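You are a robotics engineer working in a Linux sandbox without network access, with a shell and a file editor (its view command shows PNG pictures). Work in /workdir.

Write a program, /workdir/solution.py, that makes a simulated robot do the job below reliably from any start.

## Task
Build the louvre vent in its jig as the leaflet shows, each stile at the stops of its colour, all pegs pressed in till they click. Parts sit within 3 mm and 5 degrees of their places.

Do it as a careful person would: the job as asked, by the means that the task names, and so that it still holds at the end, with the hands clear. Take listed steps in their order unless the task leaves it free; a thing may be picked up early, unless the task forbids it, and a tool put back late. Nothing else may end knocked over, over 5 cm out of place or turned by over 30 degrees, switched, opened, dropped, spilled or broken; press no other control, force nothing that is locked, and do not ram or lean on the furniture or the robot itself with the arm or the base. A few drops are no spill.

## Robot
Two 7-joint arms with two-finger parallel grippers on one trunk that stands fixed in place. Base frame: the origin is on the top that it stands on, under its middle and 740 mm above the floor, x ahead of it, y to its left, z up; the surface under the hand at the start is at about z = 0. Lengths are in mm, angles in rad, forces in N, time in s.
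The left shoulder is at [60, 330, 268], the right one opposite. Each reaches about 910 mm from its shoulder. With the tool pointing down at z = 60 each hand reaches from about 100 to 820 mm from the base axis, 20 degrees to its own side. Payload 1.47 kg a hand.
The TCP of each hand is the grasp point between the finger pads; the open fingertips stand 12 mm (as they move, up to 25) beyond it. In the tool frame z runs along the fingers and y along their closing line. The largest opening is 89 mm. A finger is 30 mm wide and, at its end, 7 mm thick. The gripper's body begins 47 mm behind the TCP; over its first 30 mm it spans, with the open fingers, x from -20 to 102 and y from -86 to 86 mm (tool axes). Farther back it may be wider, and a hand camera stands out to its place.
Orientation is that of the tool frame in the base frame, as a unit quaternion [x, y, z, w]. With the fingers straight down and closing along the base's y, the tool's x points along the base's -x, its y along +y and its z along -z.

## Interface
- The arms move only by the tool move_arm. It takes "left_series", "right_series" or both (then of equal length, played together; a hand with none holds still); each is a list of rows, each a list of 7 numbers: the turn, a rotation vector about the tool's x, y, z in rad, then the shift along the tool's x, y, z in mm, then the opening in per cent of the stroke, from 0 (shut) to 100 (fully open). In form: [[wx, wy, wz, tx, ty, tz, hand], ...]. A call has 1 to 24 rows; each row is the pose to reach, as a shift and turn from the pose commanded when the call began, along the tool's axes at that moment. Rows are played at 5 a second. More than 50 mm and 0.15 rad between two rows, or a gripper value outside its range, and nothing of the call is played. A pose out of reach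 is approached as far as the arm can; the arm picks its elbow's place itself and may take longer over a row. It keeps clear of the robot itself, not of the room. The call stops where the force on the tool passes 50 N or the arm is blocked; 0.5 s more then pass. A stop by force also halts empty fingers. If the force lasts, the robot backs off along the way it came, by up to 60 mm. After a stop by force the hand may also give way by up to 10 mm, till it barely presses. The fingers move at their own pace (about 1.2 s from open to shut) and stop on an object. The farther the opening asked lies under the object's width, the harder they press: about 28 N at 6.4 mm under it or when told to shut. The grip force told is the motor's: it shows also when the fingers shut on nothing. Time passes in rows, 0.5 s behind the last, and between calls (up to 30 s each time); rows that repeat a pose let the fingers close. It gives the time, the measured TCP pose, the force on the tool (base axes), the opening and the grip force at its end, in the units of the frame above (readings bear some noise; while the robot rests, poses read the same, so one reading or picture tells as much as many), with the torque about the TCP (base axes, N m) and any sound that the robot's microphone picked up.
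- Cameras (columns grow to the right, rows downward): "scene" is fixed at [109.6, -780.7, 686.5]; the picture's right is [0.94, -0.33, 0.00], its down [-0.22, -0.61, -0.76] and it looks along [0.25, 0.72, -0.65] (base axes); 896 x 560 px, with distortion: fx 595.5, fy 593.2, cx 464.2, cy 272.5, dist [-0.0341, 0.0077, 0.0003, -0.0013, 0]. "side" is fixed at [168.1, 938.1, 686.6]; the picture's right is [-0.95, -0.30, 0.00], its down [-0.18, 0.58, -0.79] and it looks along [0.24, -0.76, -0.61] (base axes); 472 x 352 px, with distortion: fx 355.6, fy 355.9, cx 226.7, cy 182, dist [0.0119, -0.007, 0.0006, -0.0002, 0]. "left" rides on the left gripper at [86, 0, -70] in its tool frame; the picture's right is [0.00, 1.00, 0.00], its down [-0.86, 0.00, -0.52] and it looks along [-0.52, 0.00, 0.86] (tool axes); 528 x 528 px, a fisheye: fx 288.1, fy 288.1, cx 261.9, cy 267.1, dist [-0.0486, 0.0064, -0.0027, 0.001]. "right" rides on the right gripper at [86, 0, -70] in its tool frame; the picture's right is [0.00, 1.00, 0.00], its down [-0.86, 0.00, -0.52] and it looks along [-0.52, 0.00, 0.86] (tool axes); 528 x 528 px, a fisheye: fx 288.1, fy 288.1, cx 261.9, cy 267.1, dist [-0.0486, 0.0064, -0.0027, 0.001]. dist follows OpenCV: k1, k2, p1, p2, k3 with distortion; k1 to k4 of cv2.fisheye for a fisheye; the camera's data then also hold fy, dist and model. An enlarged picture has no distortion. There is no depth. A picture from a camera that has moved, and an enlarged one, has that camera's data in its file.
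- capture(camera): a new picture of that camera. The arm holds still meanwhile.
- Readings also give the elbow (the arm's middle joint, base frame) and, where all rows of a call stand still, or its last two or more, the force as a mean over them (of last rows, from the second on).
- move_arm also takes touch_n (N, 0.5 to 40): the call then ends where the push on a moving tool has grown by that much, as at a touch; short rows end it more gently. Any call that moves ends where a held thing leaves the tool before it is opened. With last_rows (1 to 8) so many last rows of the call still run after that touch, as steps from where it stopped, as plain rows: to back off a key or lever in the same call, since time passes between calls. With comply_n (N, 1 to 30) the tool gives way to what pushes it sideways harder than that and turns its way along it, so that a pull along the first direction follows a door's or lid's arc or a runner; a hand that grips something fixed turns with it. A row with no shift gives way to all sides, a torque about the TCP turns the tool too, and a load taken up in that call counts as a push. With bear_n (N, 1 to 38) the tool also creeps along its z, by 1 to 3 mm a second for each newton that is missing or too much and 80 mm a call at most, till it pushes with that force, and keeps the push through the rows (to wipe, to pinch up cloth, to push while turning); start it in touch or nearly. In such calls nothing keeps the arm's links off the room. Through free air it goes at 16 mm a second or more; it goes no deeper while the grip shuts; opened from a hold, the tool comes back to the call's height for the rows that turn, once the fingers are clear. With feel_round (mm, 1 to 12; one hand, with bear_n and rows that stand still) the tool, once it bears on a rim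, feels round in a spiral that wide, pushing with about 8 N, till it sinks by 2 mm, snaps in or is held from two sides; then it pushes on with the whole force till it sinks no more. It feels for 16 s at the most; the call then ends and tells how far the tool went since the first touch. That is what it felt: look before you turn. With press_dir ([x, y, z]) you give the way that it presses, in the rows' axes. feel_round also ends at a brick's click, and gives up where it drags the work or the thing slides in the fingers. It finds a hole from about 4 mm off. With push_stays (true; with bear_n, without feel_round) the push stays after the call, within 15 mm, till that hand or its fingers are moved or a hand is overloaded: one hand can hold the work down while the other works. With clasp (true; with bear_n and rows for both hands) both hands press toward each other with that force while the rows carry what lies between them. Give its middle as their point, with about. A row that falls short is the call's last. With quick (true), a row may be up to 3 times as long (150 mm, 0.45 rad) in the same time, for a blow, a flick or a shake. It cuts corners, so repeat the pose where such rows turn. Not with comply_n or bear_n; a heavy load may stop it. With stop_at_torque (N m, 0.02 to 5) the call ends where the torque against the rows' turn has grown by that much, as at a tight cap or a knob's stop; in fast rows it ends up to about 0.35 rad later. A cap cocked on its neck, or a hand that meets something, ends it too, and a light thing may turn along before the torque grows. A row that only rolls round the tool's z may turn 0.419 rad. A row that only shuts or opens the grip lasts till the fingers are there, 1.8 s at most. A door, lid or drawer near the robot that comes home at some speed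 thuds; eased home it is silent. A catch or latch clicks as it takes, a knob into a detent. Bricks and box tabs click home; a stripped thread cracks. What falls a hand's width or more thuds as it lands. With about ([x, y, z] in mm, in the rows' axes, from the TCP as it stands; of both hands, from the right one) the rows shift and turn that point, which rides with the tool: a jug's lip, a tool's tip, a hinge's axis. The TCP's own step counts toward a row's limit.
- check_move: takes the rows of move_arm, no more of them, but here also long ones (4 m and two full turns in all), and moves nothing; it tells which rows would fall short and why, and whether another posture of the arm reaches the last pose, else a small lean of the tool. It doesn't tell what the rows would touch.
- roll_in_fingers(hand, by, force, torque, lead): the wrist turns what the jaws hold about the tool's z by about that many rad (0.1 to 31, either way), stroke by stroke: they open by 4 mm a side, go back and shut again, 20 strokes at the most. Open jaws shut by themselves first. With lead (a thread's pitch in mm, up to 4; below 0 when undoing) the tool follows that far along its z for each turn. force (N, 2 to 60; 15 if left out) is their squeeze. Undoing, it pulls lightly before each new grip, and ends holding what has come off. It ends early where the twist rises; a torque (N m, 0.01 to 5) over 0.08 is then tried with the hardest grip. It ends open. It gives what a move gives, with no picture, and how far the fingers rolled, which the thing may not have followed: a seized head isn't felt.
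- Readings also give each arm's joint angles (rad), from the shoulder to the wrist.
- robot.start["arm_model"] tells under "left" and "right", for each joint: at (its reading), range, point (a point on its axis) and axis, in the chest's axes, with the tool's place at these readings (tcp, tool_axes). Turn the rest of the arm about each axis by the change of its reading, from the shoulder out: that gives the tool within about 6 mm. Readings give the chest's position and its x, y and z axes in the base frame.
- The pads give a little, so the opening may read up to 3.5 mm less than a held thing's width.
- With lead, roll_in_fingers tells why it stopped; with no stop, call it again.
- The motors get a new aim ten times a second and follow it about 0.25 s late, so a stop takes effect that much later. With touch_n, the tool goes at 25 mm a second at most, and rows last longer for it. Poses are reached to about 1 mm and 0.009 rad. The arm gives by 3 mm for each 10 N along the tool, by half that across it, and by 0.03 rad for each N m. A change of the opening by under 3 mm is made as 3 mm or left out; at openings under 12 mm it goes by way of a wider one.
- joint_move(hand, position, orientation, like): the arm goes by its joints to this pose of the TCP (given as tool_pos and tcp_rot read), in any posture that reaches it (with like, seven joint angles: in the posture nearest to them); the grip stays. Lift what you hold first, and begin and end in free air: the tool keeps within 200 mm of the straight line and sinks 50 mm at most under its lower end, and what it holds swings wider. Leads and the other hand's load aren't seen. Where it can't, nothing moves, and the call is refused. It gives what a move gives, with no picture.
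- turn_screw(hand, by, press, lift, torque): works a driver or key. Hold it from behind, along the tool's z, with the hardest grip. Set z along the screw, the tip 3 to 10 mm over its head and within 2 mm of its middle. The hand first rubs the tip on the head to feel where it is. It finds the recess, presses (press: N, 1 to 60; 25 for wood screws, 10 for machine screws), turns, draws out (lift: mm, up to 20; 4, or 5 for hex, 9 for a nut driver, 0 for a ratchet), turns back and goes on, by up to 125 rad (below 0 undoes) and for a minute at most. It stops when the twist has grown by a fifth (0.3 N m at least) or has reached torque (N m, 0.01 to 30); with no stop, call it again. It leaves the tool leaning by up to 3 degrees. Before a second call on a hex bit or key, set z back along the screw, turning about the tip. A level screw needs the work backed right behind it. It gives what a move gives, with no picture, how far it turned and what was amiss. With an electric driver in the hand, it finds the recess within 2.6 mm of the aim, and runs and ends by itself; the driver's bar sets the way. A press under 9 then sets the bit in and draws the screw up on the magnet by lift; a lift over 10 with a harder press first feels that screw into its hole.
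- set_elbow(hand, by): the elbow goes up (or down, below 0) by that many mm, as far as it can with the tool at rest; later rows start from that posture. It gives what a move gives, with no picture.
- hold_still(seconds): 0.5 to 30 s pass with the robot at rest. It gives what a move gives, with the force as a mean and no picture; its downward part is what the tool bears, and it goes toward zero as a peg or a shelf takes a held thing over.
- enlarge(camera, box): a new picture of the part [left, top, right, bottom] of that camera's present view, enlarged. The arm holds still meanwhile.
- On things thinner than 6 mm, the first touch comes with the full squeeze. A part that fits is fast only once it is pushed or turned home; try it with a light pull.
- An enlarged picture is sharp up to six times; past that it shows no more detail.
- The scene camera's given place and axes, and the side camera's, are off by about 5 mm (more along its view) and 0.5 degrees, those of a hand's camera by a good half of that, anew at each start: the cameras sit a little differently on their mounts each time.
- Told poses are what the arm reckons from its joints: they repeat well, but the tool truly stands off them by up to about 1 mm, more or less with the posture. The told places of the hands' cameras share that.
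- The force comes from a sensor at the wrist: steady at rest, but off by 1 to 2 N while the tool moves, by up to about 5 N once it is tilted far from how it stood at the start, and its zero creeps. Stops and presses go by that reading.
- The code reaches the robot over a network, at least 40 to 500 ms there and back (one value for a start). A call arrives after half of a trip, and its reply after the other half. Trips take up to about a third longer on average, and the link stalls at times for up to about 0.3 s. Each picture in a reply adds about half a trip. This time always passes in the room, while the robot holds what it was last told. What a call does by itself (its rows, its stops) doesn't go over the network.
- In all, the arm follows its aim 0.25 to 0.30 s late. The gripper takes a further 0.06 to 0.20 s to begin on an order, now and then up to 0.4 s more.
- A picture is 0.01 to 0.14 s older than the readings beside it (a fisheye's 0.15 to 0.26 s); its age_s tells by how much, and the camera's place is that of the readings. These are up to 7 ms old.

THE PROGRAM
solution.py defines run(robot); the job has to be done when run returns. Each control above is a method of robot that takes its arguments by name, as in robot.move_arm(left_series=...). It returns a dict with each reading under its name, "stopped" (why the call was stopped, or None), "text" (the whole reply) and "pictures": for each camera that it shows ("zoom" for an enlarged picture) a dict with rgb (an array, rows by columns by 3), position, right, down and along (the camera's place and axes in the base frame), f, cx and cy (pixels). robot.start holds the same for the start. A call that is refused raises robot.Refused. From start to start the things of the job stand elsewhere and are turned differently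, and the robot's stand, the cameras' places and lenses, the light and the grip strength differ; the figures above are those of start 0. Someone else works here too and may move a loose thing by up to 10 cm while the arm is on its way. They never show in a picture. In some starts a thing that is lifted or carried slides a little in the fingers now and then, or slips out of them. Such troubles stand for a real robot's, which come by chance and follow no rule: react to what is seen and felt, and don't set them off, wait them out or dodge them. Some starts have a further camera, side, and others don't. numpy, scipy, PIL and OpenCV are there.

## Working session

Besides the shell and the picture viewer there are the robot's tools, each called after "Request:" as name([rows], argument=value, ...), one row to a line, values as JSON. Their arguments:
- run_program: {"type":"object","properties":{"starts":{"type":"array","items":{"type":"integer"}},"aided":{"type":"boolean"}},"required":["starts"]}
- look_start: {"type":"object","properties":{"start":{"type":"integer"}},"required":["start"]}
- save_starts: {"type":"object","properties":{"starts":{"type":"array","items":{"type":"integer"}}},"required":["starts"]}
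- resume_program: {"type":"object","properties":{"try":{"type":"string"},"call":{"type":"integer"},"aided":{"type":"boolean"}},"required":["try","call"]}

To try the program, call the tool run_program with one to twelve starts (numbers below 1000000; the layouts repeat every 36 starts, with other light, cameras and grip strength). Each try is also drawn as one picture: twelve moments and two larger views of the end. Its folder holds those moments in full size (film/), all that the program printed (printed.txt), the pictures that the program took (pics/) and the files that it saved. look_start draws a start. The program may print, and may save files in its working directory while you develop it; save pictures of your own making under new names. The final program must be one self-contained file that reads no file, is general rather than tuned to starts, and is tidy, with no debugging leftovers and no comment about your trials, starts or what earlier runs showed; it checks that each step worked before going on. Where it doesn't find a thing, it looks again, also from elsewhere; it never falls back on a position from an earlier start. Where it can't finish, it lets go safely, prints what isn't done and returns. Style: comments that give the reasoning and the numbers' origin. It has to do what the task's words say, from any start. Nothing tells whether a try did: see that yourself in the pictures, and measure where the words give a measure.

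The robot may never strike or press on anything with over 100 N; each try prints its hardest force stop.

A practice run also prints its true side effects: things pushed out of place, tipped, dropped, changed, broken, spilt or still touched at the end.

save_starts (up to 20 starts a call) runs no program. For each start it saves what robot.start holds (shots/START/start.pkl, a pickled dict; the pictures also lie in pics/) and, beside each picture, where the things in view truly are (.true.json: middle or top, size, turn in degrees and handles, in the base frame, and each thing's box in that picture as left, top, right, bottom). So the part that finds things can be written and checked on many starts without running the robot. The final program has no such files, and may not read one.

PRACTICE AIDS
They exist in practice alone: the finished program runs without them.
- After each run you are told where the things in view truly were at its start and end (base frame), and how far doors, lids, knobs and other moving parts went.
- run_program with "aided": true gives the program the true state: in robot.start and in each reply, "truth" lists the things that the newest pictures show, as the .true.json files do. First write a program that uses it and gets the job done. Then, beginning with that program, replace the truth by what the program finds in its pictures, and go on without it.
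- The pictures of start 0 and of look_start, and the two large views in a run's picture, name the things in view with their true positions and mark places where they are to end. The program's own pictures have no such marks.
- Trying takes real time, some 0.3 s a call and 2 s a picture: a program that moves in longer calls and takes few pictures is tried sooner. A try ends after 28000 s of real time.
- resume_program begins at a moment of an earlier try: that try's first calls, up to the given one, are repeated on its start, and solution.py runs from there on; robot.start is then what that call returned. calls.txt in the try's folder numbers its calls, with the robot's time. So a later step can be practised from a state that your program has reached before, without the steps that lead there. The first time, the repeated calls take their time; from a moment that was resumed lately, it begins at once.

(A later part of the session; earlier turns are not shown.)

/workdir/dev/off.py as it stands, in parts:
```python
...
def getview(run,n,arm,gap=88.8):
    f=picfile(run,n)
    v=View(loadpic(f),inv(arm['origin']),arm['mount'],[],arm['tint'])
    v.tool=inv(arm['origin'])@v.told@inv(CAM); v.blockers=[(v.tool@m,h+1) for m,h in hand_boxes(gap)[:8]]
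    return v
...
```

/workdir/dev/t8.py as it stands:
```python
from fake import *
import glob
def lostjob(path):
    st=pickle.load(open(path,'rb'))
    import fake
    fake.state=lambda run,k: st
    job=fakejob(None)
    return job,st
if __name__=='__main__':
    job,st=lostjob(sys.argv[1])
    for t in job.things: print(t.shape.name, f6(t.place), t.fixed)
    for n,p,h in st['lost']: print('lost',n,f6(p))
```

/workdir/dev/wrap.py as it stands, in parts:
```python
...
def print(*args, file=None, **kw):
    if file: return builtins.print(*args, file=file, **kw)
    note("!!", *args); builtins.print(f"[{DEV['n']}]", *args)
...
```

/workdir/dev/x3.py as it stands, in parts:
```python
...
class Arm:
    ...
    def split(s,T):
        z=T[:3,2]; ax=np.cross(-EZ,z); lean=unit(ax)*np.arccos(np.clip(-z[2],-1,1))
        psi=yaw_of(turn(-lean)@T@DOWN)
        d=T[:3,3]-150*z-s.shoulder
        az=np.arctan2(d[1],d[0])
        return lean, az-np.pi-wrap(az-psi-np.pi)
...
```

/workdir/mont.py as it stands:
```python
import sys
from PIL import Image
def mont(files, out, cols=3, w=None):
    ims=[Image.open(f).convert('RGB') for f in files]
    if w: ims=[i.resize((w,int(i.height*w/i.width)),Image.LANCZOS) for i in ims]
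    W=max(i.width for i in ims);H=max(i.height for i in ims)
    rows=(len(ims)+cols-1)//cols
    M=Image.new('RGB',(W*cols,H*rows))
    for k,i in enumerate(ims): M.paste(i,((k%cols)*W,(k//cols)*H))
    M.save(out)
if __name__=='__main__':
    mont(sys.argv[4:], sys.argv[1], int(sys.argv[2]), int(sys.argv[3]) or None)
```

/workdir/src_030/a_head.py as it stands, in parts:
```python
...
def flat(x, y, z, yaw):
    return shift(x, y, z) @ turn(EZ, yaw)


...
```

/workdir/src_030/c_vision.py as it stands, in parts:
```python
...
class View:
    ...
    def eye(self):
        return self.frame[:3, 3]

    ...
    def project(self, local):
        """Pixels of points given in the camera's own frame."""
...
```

```bash
cd /workdir; awk -F'[][]' '$2>=455 && $2<=860' runs/030_start40/notes.txt | cut -c1-170 | grep -v "cand\|close" | grep -v "fallen.*False False$" | head -90; ls runs/030_start40/*.jpg | awk -F/ '{print $3}' | awk -F'[o_]' '$2>=455 && $2<=860' | grep -v close | tr '\n' ' '
```

```text
[456] confirm corner peg left 0.47 <[-0.2  0.2  0. ] [ 0.2  0.8 -1.3]>
[458] confirm corner peg left 0.61 <[-0.2 -0.1  0. ] [-0.1  0.1  0.5]>
[464] !! corner peg: the corner peg slipped out of the fingers
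[472] fallen corner peg <[-63.9  77.3  77. ] [-122.7    2.8   17.5]> 0.16 0.84 True False
[473] fallen corner peg <[ 0.2 88.7  0.7] [  2.1 -78.5  54.8]> 0.18 0.96 True False
[474] fallen corner peg <[ 0.9 -4.2 -0.1] [ -92.5 -113.8   41.5]> 0.04 0.50 True False
[475] fallen corner peg <[-4.5 85.8 -3.7] [-35.9 -86.9  57. ]> 0.39 0.00 True False
[480] fallen corner peg <[14.9 79.5  8.8] [-47.4 -40.3  51.1]> 0.24 1.00 True False
[481] fallen corner peg <[-115.3  -33.3   96.2] [ 30.  -58.8  68.8]> -0.01 1.00 False True
[486] fallen corner peg <[-2.   0.5  0. ] [ -93.4 -117.9   41.4]> 0.06 0.50 True False
[492] fallen corner peg <[-1.7 86.  -9.5] [-72.5  47.   56.1]> 0.16 1.00 True True
[493] fallen corner peg <[-70.1  69.8  68.1] [-122.3   -3.4   18. ]> 0.19 0.84 True False
[494] fallen corner peg <[-111.2  -18.   133.9] [ 13.7 -72.   44.2]> 0.20 1.00 True False
[495] fallen corner peg <[-8.2  7.5 89.5] [109.7 215.9   8.9]> 0.25 0.50 True False
[496] fallen corner peg <[ 3.6 66.  -2.3] [ -53.4 -147.8   22.3]> 0.05 0.46 True True
[497] fallen corner peg <[ 1.4 77.  -2.1] [ -51.2 -146.8   17.3]> 0.07 0.45 True True
[498] fallen corner peg <[-5.6  0.5  0. ] [ -91.1 -116.7   32.5]> 0.26 0.50 True False
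[503] fallen corner peg <[-136.     1.6  116.4] [ 56.2 -35.7  50. ]> 0.15 0.60 True False
[505] fallen corner peg <[-125.2    1.6  127.9] [ 23.4 -35.6  48.6]> 0.12 0.60 True False
[507] fallen corner peg <[-96.5  46.   96.8] [-110.4 -114.6   27.7]> 0.23 0.13 True False
[508] fallen corner peg <[-126.6    5.1  121.7] [  9.7 -86.7  55.6]> -0.06 0.39 True False
[509] fallen corner peg <[-0.   0.6 -0. ] [ -90.5 -114.1   33.8]> 0.04 0.50 True False
[510] fallen corner peg <[-2.2  0.3  0. ] [ -90.5 -114.2   36.2]> 0.01 0.50 True False
[519] fallen corner peg <[-18.   94.2 -15.2] [-78.6  27.7  51.4]> 0.31 1.00 True False
[520] fallen corner peg <[-2.2 -0.5  0. ] [ -90.7 -115.4   36. ]> 0.12 0.50 True False
[521] fallen corner peg <[ 5.  -6.6 -0. ] [ -89.5 -112.1   28.8]> 0.09 0.50 True False
[528] fallen corner peg <[ -6.   87.1 -10.8] [-31.7 -56.7  55.3]> -0.04 1.00 True False
[529] fallen corner peg <[-4.9  6.9 89.9] [110.1 213.4   6.5]> 0.14 0.50 True False
[532] fallen corner peg <[-68.4  68.7  69.6] [-111.1  -35.2   45.5]> 0.21 0.85 True False
[533] fallen corner peg <[ 5.6 81.2 -0.4] [ -42.3 -157.4   35.6]> 0.08 0.83 False True
[534] fallen corner peg <[ 5.8 -4.   0.1] [ -88.5 -116.7   29.4]> 0.12 0.50 True False
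[647] take <[-127.3  127.3    0. ] [-0.  -0.  67.9]> (np.float64(10.0), np.float64(20.0), 0)
[651] confirm corner peg left 0.47 <[-0.3  0.3 -0. ] [ 0.1  0.6 -1.1]>
[651]       true-est take [-0.  -1.   0.5]
[653] confirm corner peg left 0.61 <[ 0.1 -0.1 -0. ] [-0.1  0.5  0. ]>
[653]       true-est take [ 0.4 -0.9  0.5]
[661] held 0.71 <[-1.4  0.3 -0. ] [ 0.2  1.9 -2.5]>
[661] sight 0.57 <[-0.4 -0.2  0.6] [-1.9  1.9 -0.7]>
[661] holder 0.75 <[0. 0. 0.] [0.2 0.1 0.1]>
[661]       true-est held [ 0.8 -3.6  2.3]
[663] in 44.80 <[ 0.  -0.1  0. ] [ -0.1  -0.1 -27.6]> [-0.7  1.9  4.5]
[667]       true-est freed [-0.5 -2.   2.6]
[667] ===== 14 corner peg 1382s
[669] take <[-127.3  127.3    0. ] [-0.  -0.  67.9]> (np.float64(10.0), np.float64(20.0), 0)
[674] confirm corner peg left 0.46 <[-0.3  0.2  0. ] [-0.6  0.3 -1. ]>
[674]       true-est take [-0.  -0.3  0.4]
[676] confirm corner peg left 0.56 <[-0.  -0.1 -0. ] [0.2 0.1 0.5]>
[676]       true-est take [ 0.1 -0.5 -0.1]
[683] held 0.76 <[-0.8 -0.1  0. ] [ 0.5  2.  -1.9]>
[683] sight 0.59 <[-0.2  0.5 -0.3] [-0.6  1.8 -0.6]>
[683] holder 0.56 <[ 0.  -0.   0.4] [ 0.1 -0.6  0.2]>
[683]       true-est held [-0.4 -3.2  1.7]
[685] in 44.34 <[-0.3 -0.2  0.1] [  0.1  -1.  -25.6]> [-0.3  0.2 -0.2]
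[689]       true-est freed [-0.5 -1.8  1.4]
[689] ===== 15 corner peg 1433s
[691] take <[-127.3  127.3    0. ] [-0.  -0.  67.9]> (np.float64(10.0), np.float64(20.0), 0)
[695] confirm corner peg left 0.45 <[ 0.1  0.2 -0. ] [-0.6  0.3 -1.2]>
[695]       true-est take [-0.1 -0.2  0.5]
[697] confirm corner peg left 0.58 <[-0.2 -0.   0. ] [0.5 0.5 0.4]>
[697]       true-est take [ 0.5 -0.7  0.1]
[703] held 0.70 <[ 0.3 -0.9 -0. ] [1.2 0.1 1. ]>
[703] sight 0.73 <[-0.   0.2  0.2] [0.9 0.6 0.6]>
[703] holder 0.83 <[-0. -0.  0.] [ 0.   0.1 -0. ]>
[703]       true-est held [-0.3 -0.5 -0.3]
[705] in 41.84 <[ 0.  -0.2  0.1] [  0.5  -0.4 -29.3]> [-1.2  0.9  2.9]
[709]       true-est freed [ 0.5 -1.   0.5]
[709] ===== 16 corner peg 1481s
[711] take <[  0.  138.7  -0. ] [-24.2   0.   55.8]> (np.float64(10.0), np.float64(20.0), 0.0)
[719] confirm corner peg left 0.34 <[-179.8   -0.     0.3] [-0.4 -6.4 54.7]>
[722] !! corner peg: the corner peg did not come between the fingers
[732] fallen corner peg <[ 1.2 86.6 -0.9] [ 23.6 802.9   7.2]> 0.50 0.67 True False
[736] fallen corner peg <[ 113.2   13.3 -126.1] [ 63.9 498.5  18.8]> 0.11 0.29 True False
[745] fallen corner peg <[ 2.2 93.8 -2.1] [ 35.2 614.1   9.2]> 0.50 0.24 True False
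[753] fallen corner peg <[-53.4  62.1  73.6] [-78.4 895.8   3.5]> 0.40 0.36 True True
[755] fallen corner peg <[-95.4  50.4  92. ] [-83.  865.2   7.1]> 0.32 0.20 True False
[772] fallen corner peg <[-2.3 95.8 -8.7] [ 35.5 754.2  12.9]> 0.42 0.57 True False
[774] fallen corner peg <[-125.9    0.8  127.4] [ 89.6 614.2   9.2]> 0.35 0.19 True False
[784] fallen corner peg <[ -7.4  91.8 -10.5] [ 38.3 610.4   5.2]> 0.34 0.22 True False
[786] fallen corner peg <[ 121.4  -12.1 -116.9] [ 88.8 616.7  10.7]> 0.31 0.23 True False
[787] fallen corner peg <[-81.1  79.4  66.6] [-114.   615.8   14. ]> 0.29 0.04 True False
[797] fallen corner peg <[-109.2    9.4  139.9] [ 91.  617.1  16.3]> 0.43 0.22 False True
[798] fallen corner peg <[  2.2 102.1  -6.1] [ 34.6 616.9  16.1]> 0.40 0.19 True True
[818] take <[ 87.5  -0.  157.3] [-25.1   0.   33.9]> (np.float64(10.0), np.float64(20.0), 2.2)
[822] confirm corner peg left 0.46 <[ 0.2 -0.5  0. ] [-0.2 -4.2  0.8]>
[824] !! corner peg: the corner peg did not come between the fingers
[839] fallen corner peg <[-1.6 86.5  0.6] [ 23.4 798.6  12.3]> 0.43 0.58 True False
[840] fallen corner peg <[ 116.9  -14.  -127.3] [-66.2 750.3   4.9]> 0.37 0.00 True False
[850] take <[ -0.  138.1   0. ] [-24.2  -0.   55.7]> (np.float64(10.0), np.float64(15.0), 1.0)
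[854] confirm corner peg left 0.31 <[-0.5 -0.4 -0. ] [-0.2  4.3 -1.1]>
[856] !! corner peg: the corner peg did not come between the fingers
o0456_take.jpg o0458_take.jpg o0651_take.jpg o0653_take.jpg o0661_held.jpg o0667_freed.jpg o0674_take.jpg o0676_take.jpg o0683_held.jpg o0689_freed.jpg o0695_take.jpg o0697_take.jpg o0703_held.jpg o0709_freed.jpg o0719_take.jpg o0822_take.jpg o0854_take.jpg o0860_take.jpg 
```

```bash
cd /workdir; grep -n "^45[89]\|^46[0-9]\|^64[0-9]\|^113[0-9]" runs/030_start40/truth.txt | python3 -c "
import sys,re
for l in sys.stdin:
    n=l.split(':')[1].split()[0]; print(n,[t for t in eval(l[l.index('['):]) if t[0]=='corner peg'])"; awk '$1>=458 && $1<=470' runs/030_start40/log.txt | cut -c1-200; awk -F'[][]' '$2>=534 && $2<=647' runs/030_start40/notes.txt | grep -v "cand" | cut -c1-150| tail -30; awk -F'[][]' '$2>=1136 && $2<=1300' runs/030_start40/notes.txt | grep -v "cand\|fallen" | cut -c1-150| tail -22; cd runs/030_start40; python3 ../../mont.py /tmp/m.png 3 400 o0719_take.jpg o0822_take.jpg o0854_take.jpg
```

```text
458 [('corner peg', [472.0, 331.0, 35.0]), ('corner peg', [472.0, 297.0, 35.0]), ('corner peg', [472.0, 263.0, 35.0])]
459 [('corner peg', [472.0, 331.0, 35.0]), ('corner peg', [472.0, 297.0, 35.0]), ('corner peg', [472.0, 263.0, 35.0])]
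460 [('corner peg', [472.0, 331.0, 35.0]), ('corner peg', [472.0, 297.0, 35.0]), ('corner peg', [472.0, 263.0, 35.0])]
461 [('corner peg', [472.0, 331.0, 35.0]), ('corner peg', [472.0, 297.0, 35.0]), ('corner peg', [472.0, 263.0, 35.0])]
462 [('corner peg', [472.0, 331.0, 35.0]), ('corner peg', [472.0, 297.0, 35.0]), ('corner peg', [472.0, 263.0, 35.0])]
463 [('corner peg', [472.0, 331.0, 35.0]), ('corner peg', [472.0, 297.0, 35.0]), ('corner peg', [472.0, 263.0, 35.0])]
464 [('corner peg', [472.0, 331.0, 35.0]), ('corner peg', [472.0, 297.0, 35.0]), ('corner peg', [472.0, 263.0, 35.0])]
465 [('corner peg', [472.0, 331.0, 35.0]), ('corner peg', [472.0, 297.0, 35.0]), ('corner peg', [472.0, 263.0, 35.0])]
466 [('corner peg', [472.0, 331.0, 35.0]), ('corner peg', [472.0, 297.0, 35.0]), ('corner peg', [472.0, 263.0, 35.0])]
467 [('corner peg', [472.0, 331.0, 35.0]), ('corner peg', [472.0, 297.0, 35.0]), ('corner peg', [472.0, 263.0, 35.0])]
468 [('corner peg', [472.0, 331.0, 35.0]), ('corner peg', [472.0, 297.0, 35.0]), ('corner peg', [472.0, 263.0, 35.0])]
469 [('corner peg', [472.0, 331.0, 35.0]), ('corner peg', [472.0, 297.0, 35.0]), ('corner peg', [472.0, 263.0, 35.0])]
640 [('corner peg', [472.0, 331.0, 35.0]), ('corner peg', [472.0, 297.0, 35.0]), ('corner peg', [472.0, 263.0, 35.0])]
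641 [('corner peg', [472.0, 331.0, 35.0]), ('corner peg', [472.0, 297.0, 35.0]), ('corner peg', [472.0, 263.0, 35.0])]
642 [('corner peg', [472.0, 331.0, 35.0]), ('corner peg', [472.0, 297.0, 35.0]), ('corner peg', [472.0, 263.0, 35.0])]
643 [('corner peg', [472.0, 331.0, 35.0]), ('corner peg', [472.0, 297.0, 35.0]), ('corner peg', [472.0, 263.0, 35.0])]
644 [('corner peg', [472.0, 331.0, 35.0]), ('corner peg', [472.0, 297.0, 35.0]), ('corner peg', [472.0, 263.0, 35.0])]
645 [('corner peg', [472.0, 331.0, 35.0]), ('corner peg', [472.0, 297.0, 35.0]), ('corner peg', [472.0, 263.0, 35.0])]
646 [('corner peg', [472.0, 331.0, 35.0]), ('corner peg', [472.0, 297.0, 35.0]), ('corner peg', [472.0, 263.0, 35.0])]
647 [('corner peg', [472.0, 331.0, 35.0]), ('corner peg', [472.0, 297.0, 35.0]), ('corner peg', [472.0, 263.0, 35.0])]
648 [('corner peg', [472.0, 331.0, 35.0]), ('corner peg', [472.0, 297.0, 35.0]), ('corner peg', [472.0, 263.0, 35.0])]
649 [('corner peg', [472.0, 331.0, 35.0]), ('corner peg', [472.0, 297.0, 35.0]), ('corner peg', [472.0, 263.0, 35.0])]
1130 [('corner peg', [275.0, 132.0, 50.0]), ('corner peg', [457.0, -102.0, 53.0]), ('corner peg', [275.0, -102.0, 53.0])]
1131 [('corner peg', [275.0, 132.0, 50.0]), ('corner peg', [457.0, -102.0, 53.0]), ('corner peg', [275.0, -102.0, 53.0])]
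1132 [('corner peg', [275.0, 132.0, 50.0]), ('corner peg', [457.0, -102.0, 53.0]), ('corner peg', [275.0, -102.0, 53.0])]
1133 [('corner peg', [275.0, 132.0, 50.0]), ('corner peg', [457.0, -102.0, 53.0]), ('corner peg', [275.0, -102.0, 53.0])]
1134 [('corner peg', [275.0, 132.0, 50.0]), ('corner peg', [457.0, -102.0, 53.0]), ('corner peg', [275.0, -102.0, 53.0])]
1135 [('corner peg', [275.0, 132.0, 50.0]), ('corner peg', [457.0, -102.0, 53.0]), ('corner peg', [275.0, -102.0, 53.0])]
1136 [('corner peg', [275.0, 132.0, 50.0]), ('corner peg', [457.0, -102.0, 53.0]), ('corner peg', [275.0, -102.0, 53.0])]
1137 [('corner peg', [275.0, 132.0, 50.0]), ('corner peg', [457.0, -102.0, 53.0]), ('corner peg', [275.0, -102.0, 53.0])]
1138 [('corner peg', [275.0, 132.0, 50.0]), ('corner peg', [457.0, -102.0, 53.0]), ('corner peg', [275.0, -102.0, 53.0])]
1139 [('corner peg', [275.0, 132.0, 50.0]), ('corner peg', [457.0, -102.0, 53.0]), ('corner peg', [275.0, -102.0, 53.0])]
458 enlarge None {'camera': 'left', 'box': [186, 244, 334, 391]} 0.8s
459 move_arm left {'left_series': 1} 2.3s 680.8 [471.1 229.3  74.6] [-0.1  1.5  1.5] 10.1 [-0.    0.11  0.24  2.41 -0.04  0.63  0.27] None {'left_mean force': [0.07, 0.5, -0.27], 'right_mean force': [
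460 move_arm left {'left_series': 3} 2.0s 682.2 [470.6 229.3 109.4] [ 0.1  0.4 -0.6] 10.1 [-0.01  0.03  0.25  2.38 -0.    0.73  0.25] None
461 check_move left {'left_series': 21} 1.1s every row is in reach
462 move_arm left {'left_series': 8} 2.7s 685.6 [259.7 188.2 121.5] [ 0.1  0.7 -0.5] 10.1 [ 0.33 -0.7   0.32  2.94  0.27  0.9   0.03] None
463 move_arm left {'left_series': 5} 2.2s 687.6 [223.7  64.4 105.7] [ 0.   0.6 -0.5] 10.1 [ 0.49 -0.38  0.56  2.75  0.29  0.75  0.14] None
464 move_arm left {'left_series': 6} 2.2s 689.6 [225.3 -89.1 136.8] [ 0.2  0.3 -0.2] 0.0 [ 0.48  0.08  0.72  2.25 -0.07  0.84  0.31] stopped in row 6 (left hand): the held thing left the tool; the com
465 move_arm left {'left_series': 4} 1.5s 691.2 [225.2 -89.  176.4] [ 0.2  0.7 -0.5] 0.0 [0.47 0.   0.72 2.19 0.   0.95 0.26] None
466 check_move left {'left_series': 2} 0.3s every row is in reach
467 check_move left {'left_series': 2} 0.3s every row is in reach
468 move_arm left {'left_series': 20} 3.2s 696.5 [197.2 -39.9 200.9] [ 0.3  0.4 -0.6] 88.6 [ 0.67 -0.25  0.52  2.35  0.14  1.02 -2.04] None
469 capture None {'camera': 'left'} 1.1s
470 enlarge None {'camera': 'left', 'box': [235, 302, 323, 390]} 3.6s
[534] fallen corner peg <[ 5.8 -4.   0.1] [ -88.5 -116.7   29.4]> 0.12 0.50 True False
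[569] close [-425.11 -408.43    5.12] 0.36
[638] close [-96.81 656.15   4.74] 0.25
[639] close [-118.87  653.92    4.91] 0.26
[645] close [ 59.44 620.66   4.83] 0.61
[647] take <[-127.3  127.3    0. ] [-0.  -0.  67.9]> (np.float64(10.0), np.float64(20.0), 0)
[1221] close [-122.13  687.87    5.55] 0.27
[1222] close [-122.46  649.31    5.78] 0.28
[1223] close [-114.11  896.99    4.91] 0.37
[1224] close [-91.88 804.25   5.32] 0.35
[1225] close [-121.18  734.8     6.03] 0.33
[1230] close [ 56.45 618.03   4.77] 0.47
[1231] close [ -3.95 694.45   4.94] 0.40
[1232] close [-100.43  619.52    5.02] 0.33
[1233] close [-123.5   648.89    5.32] 0.26
[1234] close [-123.6   689.75    4.62] 0.27
[1235] close [-53.62 697.04   5.61] 0.17
[1247] close [ 51.33 757.96   4.97] 0.35
[1248] close [ 58.04 664.44   3.96] 0.11
[1249] close [ 73.2  641.2    4.79] 0.30
[1250] close [ 74.16 734.79   4.19] 0.34
[1251] close [-22.67 759.61   4.21] 0.29
[1252] close [ 33.26 758.85   4.49] 0.32
[1253] close [ 74.37 688.98   5.34] 0.25
[1280] close [-135.36 -104.67    4.79] 0.80
[1289] take <[-69.5  69.5 -69.1] [-18.  -13.   27.1]> (np.float64(54.0), np.float64(64.0), 4.125)
[1296] confirm corner peg right 0.88 <[-0.   0.4  0. ] [-0.4  0.9  0. ]>
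[1298] confirm corner peg right 0.87 <[ 0.4 -0.3 -0. ] [-0.1 -0.2 -0.4]>
```

View /tmp/m.png

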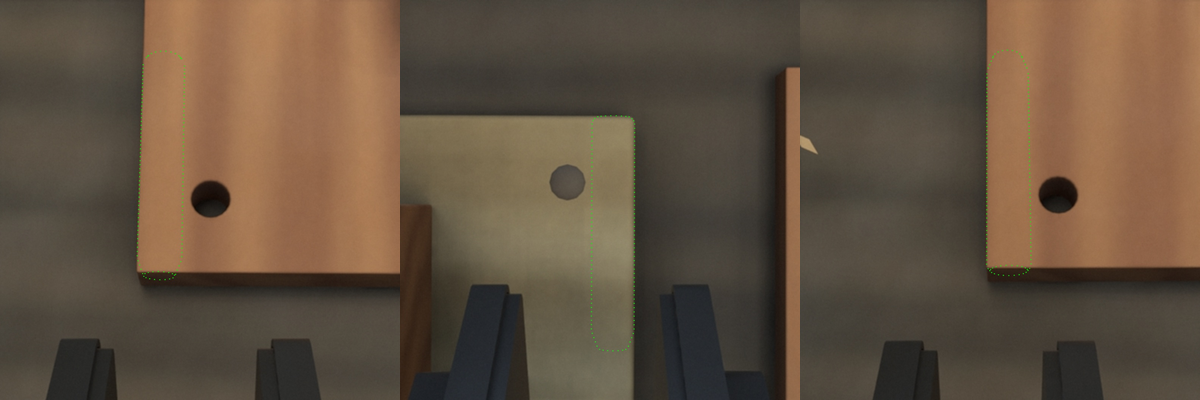

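```bash
cd /workdir/dev; awk '$1>=466 && $1<=540 && $2=="capture"' ../runs/030_start40/log.txt | cut -c1-60; cat > u3.py <<'EOF'
from t8 import *
job,st=lostjob(glob.glob('/workdir/runs/030_start40/lost13*')[0])
arms={a['side']:a for a in st['arms']}
true=flat(-135.4,-104.7,0,0)
ims=[]
for l in open('/workdir/runs/030_start40/log.txt'):
    w=l.split()
    if w[1]=='capture' and 466<=int(w[0])<=540:
        side='left' if "'left'" in l else 'right'
        v=getview('030_start40',int(w[0]),arms[side]); u=v.project(np.array([[-135.4,-104.7,5.]]))[0].astype(int)
        print(w[0],side,v.eye.round(),u)
        im=np.pad(v.rgb.astype(np.uint8),((70,70),(70,70),(0,0)))[u[1]:u[1]+140,u[0]:u[0]+140]
        ims.append(cv2.resize(im,None,fx=2.5,fy=2.5,interpolation=cv2.INTER_CUBIC))
ims+= [ims[0]*0]*(-len(ims)%3)
cv2.imwrite('/tmp/m.png',np.vstack([np.hstack(ims[i:i+3]) for i in range(0,len(ims),3)])[...,::-1])
EOF
python3 u3.py; awk -F'[][]' '$2>=1275 && $2<=1290' ../runs/030_start40/notes.txt | cut -c1-150; cat ../src/d_find.py
```

```text
469 capture None {'camera': 'left'} 1.1s
479 capture None {'camera': 'left'} 0.8s
490 capture None {'camera': 'left'} 1.0s
502 capture None {'camera': 'left'} 0.9s
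515 capture None {'camera': 'left'} 0.8s
526 capture None {'camera': 'left'} 0.8s
538 capture None {'camera': 'left'} 0.9s
469 left [-253.  -52.  268.] [-51  24]
[1279] cand corner peg [-135.74 -105.01    3.68] 0.69 0.67 1.00
[1279] cand corner peg [-134.46  -71.21    4.75] 0.45 0.22 1.00
[1280] close [-135.36 -104.67    4.79] 0.80
[1289] take <[-69.5  69.5 -69.1] [-18.  -13.   27.1]> (np.float64(54.0), np.float64(64.0), 4.125)

# ---------------------------------------------------------------------------------------------
# Finding: a picture is laid flat at the height of a part's top, and searched for that top
# ---------------------------------------------------------------------------------------------

def bench_tint(rgb):
    """The bench's colour in a picture from above it: that of the darker third of the middle."""
    pixels = np.asarray(rgb, float)[40:280, 100:430].reshape(-1, 3)
    return np.median(pixels[pixels.sum(1) <= np.percentile(pixels.sum(1), 35)], axis=0)


def ramp(values, zero, one):
    return np.clip((values - zero) / (one - zero), 0, 1)


def upward(place):
    """Which of a thing's own axes, with its sign, is nearest to pointing up."""
    k = np.abs(place[2, :3]).argmax()
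    return np.eye(3)[k] * np.sign(place[2, k])


class Plan:
    """What a view shows of the level z around a point, as a map of edges and colours."""

    BEARINGS = 12

    def __init__(self, view, centre, radius, z, grain):
        self.z, self.grain, self.eye, self.centre = z, grain, view.eye, np.array([*centre[:2], 0.0])
        ticks = np.arange(-radius, radius, grain)
        self.corner = np.array(centre[:2], float) - radius
        x, y = np.meshgrid(ticks + centre[0], ticks + centre[1], indexing="ij")
        points = np.stack([x, y, 0 * x + z], -1)
        self.seen = view.sees(points)
        fine = view.focal[0] * grain / max(view.eye[2] - z, 50)      # picture pixels to a cell
        self.rgb = view.sample(cv2.GaussianBlur(view.rgb, (0, 0), max(0.4 * fine, 0.3)), view.pixels(points))
        self.colours = self.colour_maps(view.tint)

    def colour_maps(self, tint):
        """How well each cell has each colour. Ratios to the bench's take out the camera's cast."""
        red, green, blue = np.moveaxis(np.log((cv2.GaussianBlur(self.rgb, (0, 0), 0.8) + 2) / tint), -1, 0)
        warm, yellow, light = red - green, green - blue, (red + green + blue) / 3

        def disc(size):
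            return cv2.getStructuringElement(cv2.MORPH_ELLIPSE, (int(size / self.grain) | 1,) * 2)

        floor = np.percentile(light[self.seen], 20) if self.seen.any() else 0
        # The bench's own brightness near each cell: a mean over the cells that are about as dark.
        bench = (self.seen & (np.abs(light - floor) < 0.35)).astype(np.float32)
        total, weight = (cv2.GaussianBlur(values, (0, 0), 20 / self.grain) for values in (light * bench, bench))
        shade = (total + 0.01 * floor) / (weight + 0.01) - light
        maps = {
            "red": ramp(warm, 0.4, 0.6),
            "blue": ramp(yellow, -0.25, -0.45),
            "brown": ramp(warm, 0.09, 0.17) * ramp(warm, 0.6, 0.45) * ramp(yellow, 0.0, 0.08),
            "tan": ramp(warm, 0.13, 0.07) * ramp(yellow, -0.02, 0.05) * ramp(light - floor, 0.2, 0.45),
            "pale": ramp(warm, 0.3, 0.22) * ramp(yellow, 0.04, 0.13) * ramp(light - floor, 0.4, 0.7),
            "white": ramp(yellow, 0.06, 0.0) * ramp(yellow, -0.4, -0.3) * ramp(light - floor, 0.3, 0.6),
            "bench": ramp(light - floor, 0.45, 0.3),
            "dark": ramp(cv2.morphologyEx(light, cv2.MORPH_BLACKHAT, disc(16)), 0.1, 0.3),
            # A black peg has a highlight along its middle, so its flanks and shadow count for it.
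            "black": cv2.dilate(ramp(shade, 0.03, 0.2) * ramp(warm, 0.2, 0.1) * ramp(yellow, -0.45, -0.3), disc(12)),
        }
        return {name: (values * self.seen).astype(np.float32) for name, values in maps.items()}

    def edge_maps(self):
        """For each bearing of an edge's normal, how strong such an edge is in or next to a cell."""
        log = cv2.GaussianBlur(np.log(self.rgb + 25), (0, 0), 0.8)
        dx, dy = np.gradient(log, axis=(0, 1))
        xx, xy, yy = (dx * dx).sum(-1), (dx * dy).sum(-1), (dy * dy).sum(-1)
        inner = ndimage.binary_erosion(self.seen, iterations=3)
        maps = []
        for angle in np.arange(self.BEARINGS) * np.pi / self.BEARINGS:
            power = np.maximum((xx - yy) * np.cos(2 * angle) + 2 * xy * np.sin(2 * angle), 0)
            strength = (power / (power + 0.06 ** 2) * inner).astype(np.float32)
            maps.append(cv2.GaussianBlur(cv2.dilate(strength, np.ones((2, 2))), (0, 0), 0.8))
        return maps

    def cast(self, points, eye):
        """Where points appear on this level."""
        return eye + (points - eye) * (self.z - eye[2]) / (points - eye)[..., 2:]

    def cells(self, points):
        return np.round((points[..., :2] - self.corner) / self.grain).astype(int)

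    def outline(self, shape, place):
        """The shape's edges near this level, as the eye would see them in the middle of the plan:
        where they fall on the level, and the bearings of their normals."""
        points, tangents = shape.edges(apply(inv(place), self.eye - self.centre))
        ends = apply(place, np.array([points, points + tangents]))
        ends = ends[:, (np.abs(ends[0, :, 2] - self.z) < 9.5) & (np.abs(ends[1, :, 2] - ends[0, :, 2]) < 0.8)]
        points, ahead = self.cast(ends[:, ::max(1, ends.shape[1] // 70)], self.eye - self.centre)
        normals = np.arctan2(*(ahead - points).T[1::-1]) + np.pi / 2
        return points, np.round(normals / np.pi * self.BEARINGS).astype(int) % self.BEARINGS

    def patches(self, shape, place):
        """The shape's patches that lie near this level, or would if it were not tilted."""
        above = apply(place, shape.middle)[2] - self.z
        return [(colour, apply(place, spots)) for colour, spots in shape.patches
                if abs(above + (spots.mean(0) - shape.middle) @ upward(place)) < 12]

    def search(self, shape, rest, yaw_step):
        """Places of a shape that lies as in the pose rest but for x, y and yaw, the likeliest first."""
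        patches = [(colour, spots[::1 + len(spots) // 8]) for colour, spots in self.patches(shape, rest)]
        size, pad = len(self.seen), int((shape.radius + 40) / self.grain)
        edges = [np.pad(values, pad) for values in self.edge_maps()]
        colours = {colour: np.pad(self.colours[colour], pad) for colour, _ in patches}

        def mean_over(maps, spots):
            total = np.zeros((size, size), np.float32)
            for values, (i, j) in zip(maps, np.round(spots[:, :2] / self.grain).astype(int) + pad):
                total += values[i:i + size, j:j + size]
            return total / max(len(spots), 1)

        best, best_yaw = np.zeros((size, size), np.float32), np.zeros((size, size))
        upright = shape.symmetric and abs(rest[2, 2]) > 0.9
        for yaw in np.arange(0, np.pi if upright else 2 * np.pi, yaw_step):
            spin = turn(EZ, yaw)
            points, bearings = self.outline(shape, spin @ rest)
            score = mean_over([edges[k] for k in bearings], points)
            score *= 0.1 + sum(mean_over(itertools.repeat(colours[colour]), apply(spin, spots))
                               for colour, spots in patches) / max(len(patches), 1)
            best_yaw[score > best] = yaw
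            best = np.maximum(best, score)
        body = shape.body(2.0)
        while best.max() > 0.12:
            i, j = np.unravel_index(best.argmax(), best.shape)
            place = flat(*(self.corner + self.grain * np.array([i, j])), 0, best_yaw[i, j]) @ rest
            yield place
            for a, b in np.unique(np.vstack([self.cells(apply(place, body)), (i, j)]), axis=0):
                best[max(a - 2, 0):max(a + 3, 0), max(b - 2, 0):max(b + 3, 0)] = 0

    def looks_like(self, shape, place, over=min):
        """How well the patches that are in sight have their colours: the worst of them, 0 to 1."""
        patches, marks = self.patches(shape, place), []
        for colour, spots in patches:
            i, j = np.clip(self.cells(self.cast(spots, self.eye)), 0, len(self.seen) - 1).T
            if self.seen[i, j].mean() > 0.5:
                marks.append(self.colours[colour][i, j][self.seen[i, j]].mean())
        return over(marks) if len(marks) > 0.45 * len(patches) else 0.0
Traceback (most recent call last):
  File "/workdir/dev/u3.py", line 13, in <module>
    ims.append(cv2.resize(im,None,fx=2.5,fy=2.5,interpolation=cv2.INTER_CUBIC))
               ~~~~~~~~~~^^^^^^^^^^^^^^^^^^^^^^^^^^^^^^^^^^^^^^^^^^^^^^^^^^^^^
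cv2.error: OpenCV(4.12.0) /io/opencv/modules/imgproc/src/resize.cpp:4208: error: (-215:Assertion failed) !ssize.empty() in function 'resize'
```

View /tmp/m.png

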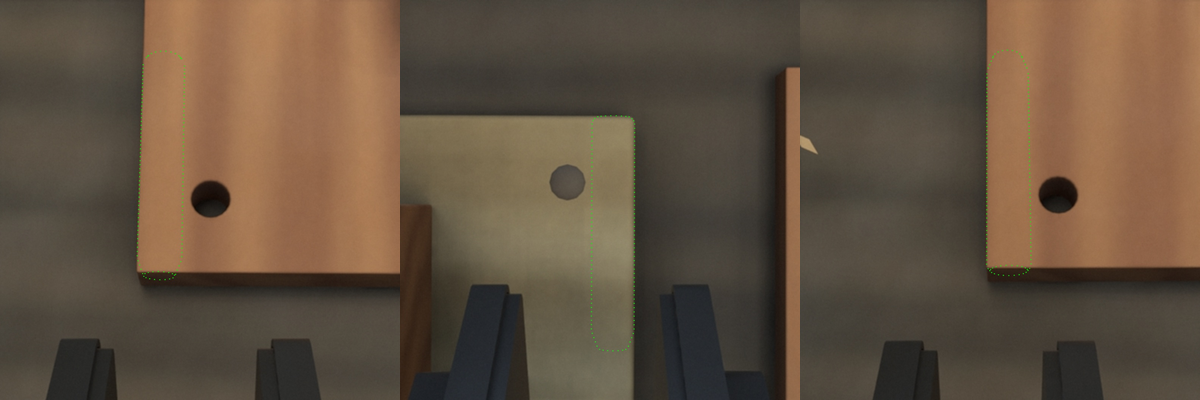

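```bash
cd /workdir/dev; sed -i 's/v.project(/v.pixels(/' u3.py; python3 u3.py
```

```text
469 left [-253.  -52.  268.] [208 230]
479 left [-166. -158.  267.] [296 167]
490 left [-205. -196.  268.] [248 228]
502 left [-99. -38. 268.] [260  36]
515 left [-322.  -42.  269.] [206 287]
526 left [ -52. -276.  268.] [334 276]
538 left [-143. -162.  297.] [253 166]
```

View /tmp/m.png

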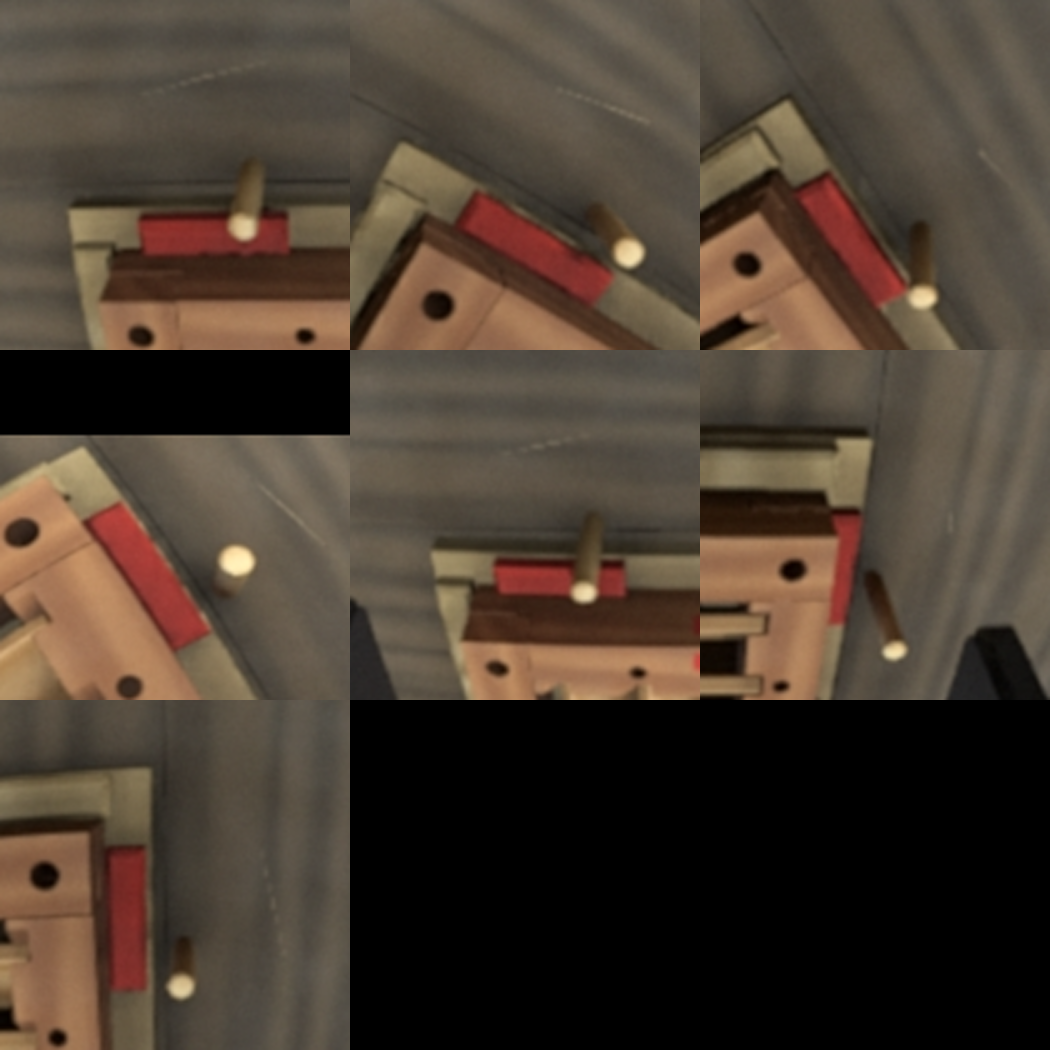

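```bash
cd /workdir; sed -n 1,158p src/b0_shape.py
```

```text
# ---------------------------------------------------------------------------------------------
# The shapes of the kit and of the hand. Sizes were measured in enlarged pictures of them.
# ---------------------------------------------------------------------------------------------

def box(x0, x1, y0, y1, z0, z1):
    """A box as its middle's pose and its half sizes."""
    low, high = np.array([x0, y0, z0], float), np.array([x1, y1, z1], float)
    return pose((low + high) / 2), np.abs(high - low) / 2


def lattice(one_box, pitch):
    middle, half = one_box
    axes = [np.linspace(-size, size, int(np.ceil(2 * size / pitch)) + 1) for size in half]
    return apply(middle, np.stack(np.meshgrid(*axes), -1).reshape(-1, 3))


def distances(points, boxes):
    """How far each point is from the nearest of the boxes; below 0 inside one."""
    nearest = np.full(len(points), np.inf)
    for middle, half in boxes:
        out = np.abs(apply(inv(middle), points)) - half
        nearest = np.minimum(nearest, np.linalg.norm(np.maximum(out, 0), axis=1) + np.minimum(out.max(1), 0))
    return nearest


class Shape:
    """A rigid thing: points along its edges, patches of known colour and the boxes it fills."""

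    axis = EX       # its long direction

    def __init__(self, name, symmetric=False):
        self.name = name
        self.symmetric = symmetric      # the same after half a turn about its z
        self.points, self.tangents = np.zeros((0, 3)), np.zeros((0, 3))
        self.patches, self.boxes = [], []
        self.plain = np.zeros((0, 2, 3))    # pairs of points on one face, with no edge between them

    def add(self, points, tangents):
        self.points = np.vstack([self.points, points])
        self.tangents = np.vstack([self.tangents, np.broadcast_to(tangents, points.shape)])

    def line(self, start, end, pitch=3.0):
        start, end = np.array(start, float), np.array(end, float)
        count = max(2, round(np.linalg.norm(end - start) / pitch))
        self.add(start + np.outer((np.arange(count) + 0.5) / count, end - start), unit(end - start))

    def rectangle(self, x0, x1, y0, y1, z, pitch=3.0):
        corners = [(x0, y0, z), (x1, y0, z), (x1, y1, z), (x0, y1, z)]
        for start, end in zip(corners, corners[1:] + corners[:1]):
            self.line(start, end, pitch)

    def ring(self, x, y, z, radius, count=20):
        angles = np.arange(count) * 2 * np.pi / count
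        out = np.c_[np.cos(angles), np.sin(angles), 0 * angles]
        self.add((x, y, z) + radius * out, np.cross(EZ, out))

    def hole(self, x, y, z, radius):
        self.ring(x, y, z, radius)
        self.patch("dark", x - 1, x + 1, y - 1, y + 1, z)

    def cuboid(self, x0, x1, y0, y1, z0, z1):
        self.rectangle(x0, x1, y0, y1, z0)
        self.rectangle(x0, x1, y0, y1, z1)
        for x, y in itertools.product((x0, x1), (y0, y1)):
            self.line((x, y, z0), (x, y, z1))
        self.solid(x0, x1, y0, y1, z0, z1)

    def patch(self, colour, x0, x1, y0, y1, z):
        self.patches.append((colour, lattice(box(x0, x1, y0, y1, z, z), 14)))

    def flanks(self, colour, x, y, z0, z1):
        """Patches on both long sides. They show when the thing has fallen over."""
        self.patches += [(colour, lattice(box(-x, x, side, side, z0, z1), 14)) for side in (-y, y)]

    def plain_strip(self, x0, x1, y, z):
        pairs = [[(x, y, z), (x + 3, y, z)] for x in range(x0, x1 - 2, 2)]
        self.plain = np.vstack([self.plain, pairs])

    def solid(self, x0, x1, y0, y1, z0, z1):
        self.boxes.append(box(x0, x1, y0, y1, z0, z1))

    def solids(self, place, grow=0.0):
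        return [(place @ middle, half + grow) for middle, half in self.boxes]

    def body(self, pitch):
        return np.vstack([lattice(one, pitch) for one in self.boxes])

    def lowest(self, place):
        return apply(place, self.body(1e4))[:, 2].min()

    def skin(self):
        """Points all over its surface, to measure distances from."""
        points = self.body(4.0 if self.radius < 170 else 10.0)
        return points[distances(points, self.boxes) > -0.01]

    def radius(self):
        return np.linalg.norm(self.body(1e4), axis=1).max()

    def middle(self):
        corners = self.body(1e4)
        return (corners.min(0) + corners.max(0)) / 2

    def edges(self, eye):
        """The edge points, with their tangents, that an eye sees (all in the shape's frame)."""
        # The boxes are shrunk a little, or each would hide its own edges.
        shown = ~hidden(self.points, eye, self.solids(np.eye(4), -0.25))
        return self.points[shown], self.tangents[shown]


class Peg(Shape):
    """A round thing along z, from (z, radius) pairs. Its outline depends on where the eye is."""

    axis = EZ

    def __init__(self, name, profile, rims, colour):
        super().__init__(name, symmetric=True)
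        self.profile = np.array(profile, float)
        self.length, self.width = self.profile[-1, 0], 2 * self.profile[:, 1].max()
        self.rims = rims
        for (z0, r0), (z1, r1) in zip(profile, profile[1:]):
            if z1 > z0:
                radius = 0.85 * max(r0, r1)     # a square post that the round one nearly covers
                self.solid(-radius, radius, -radius, radius, z0, z1)
                heights = np.arange(z0 + 2, z1 - 1, 3.0)
                if len(heights) > 2:
                    self.patches.append((colour, np.outer(heights, EZ)))

    def lowest(self, place):
        return place[2, 3] + (self.profile @ (place[2, 2], -np.hypot(*place[2, :2]))).min()

    def edges(self, eye):
        outline = Shape(self.name)
        bearing, distance = np.arctan2(eye[1], eye[0]), max(np.hypot(eye[0], eye[1]), 1e-6)
        for (z0, r0), (z1, r1) in zip(self.profile, self.profile[1:]):
            if z1 > z0:
                # Sight lines graze a cone where its radius, carried on to the eye's level, is
                # the eye's distance from the axis times the cosine of the angle round it.
                cosine = (r0 + (r1 - r0) * (eye[2] - z0) / (z1 - z0)) / distance
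                for side in (-1, 1) if abs(cosine) < 1 else ():
                    angle = bearing + side * np.arccos(cosine)
                    out = np.array([np.cos(angle), np.sin(angle), 0])
                    outline.line(r0 * out + z0 * EZ, r1 * out + z1 * EZ, 1.0)
        for z, radius in self.profile[self.rims]:
            outline.ring(0, 0, z, radius, round(5 * radius))
        rays = outline.points[:, None] + unit(eye - outline.points)[:, None] * np.arange(0.5, 50)[:, None]
        radii = np.interp(rays[..., 2], *self.profile.T, left=0, right=0)
        shown = ~(np.hypot(rays[..., 0], rays[..., 1]) < radii - 0.2).any(1)
        return outline.points[shown], outline.tangents[shown]


# The jig's frame is the frame of the whole job: its origin is on the bench under the middle of
# the plate, x points from the red stops to the blue ones, z up.
PLATE = 12.0                    # the plate's thickness
FRAME_TOP = PLATE + 40          # the top of stiles and rails in the jig
```

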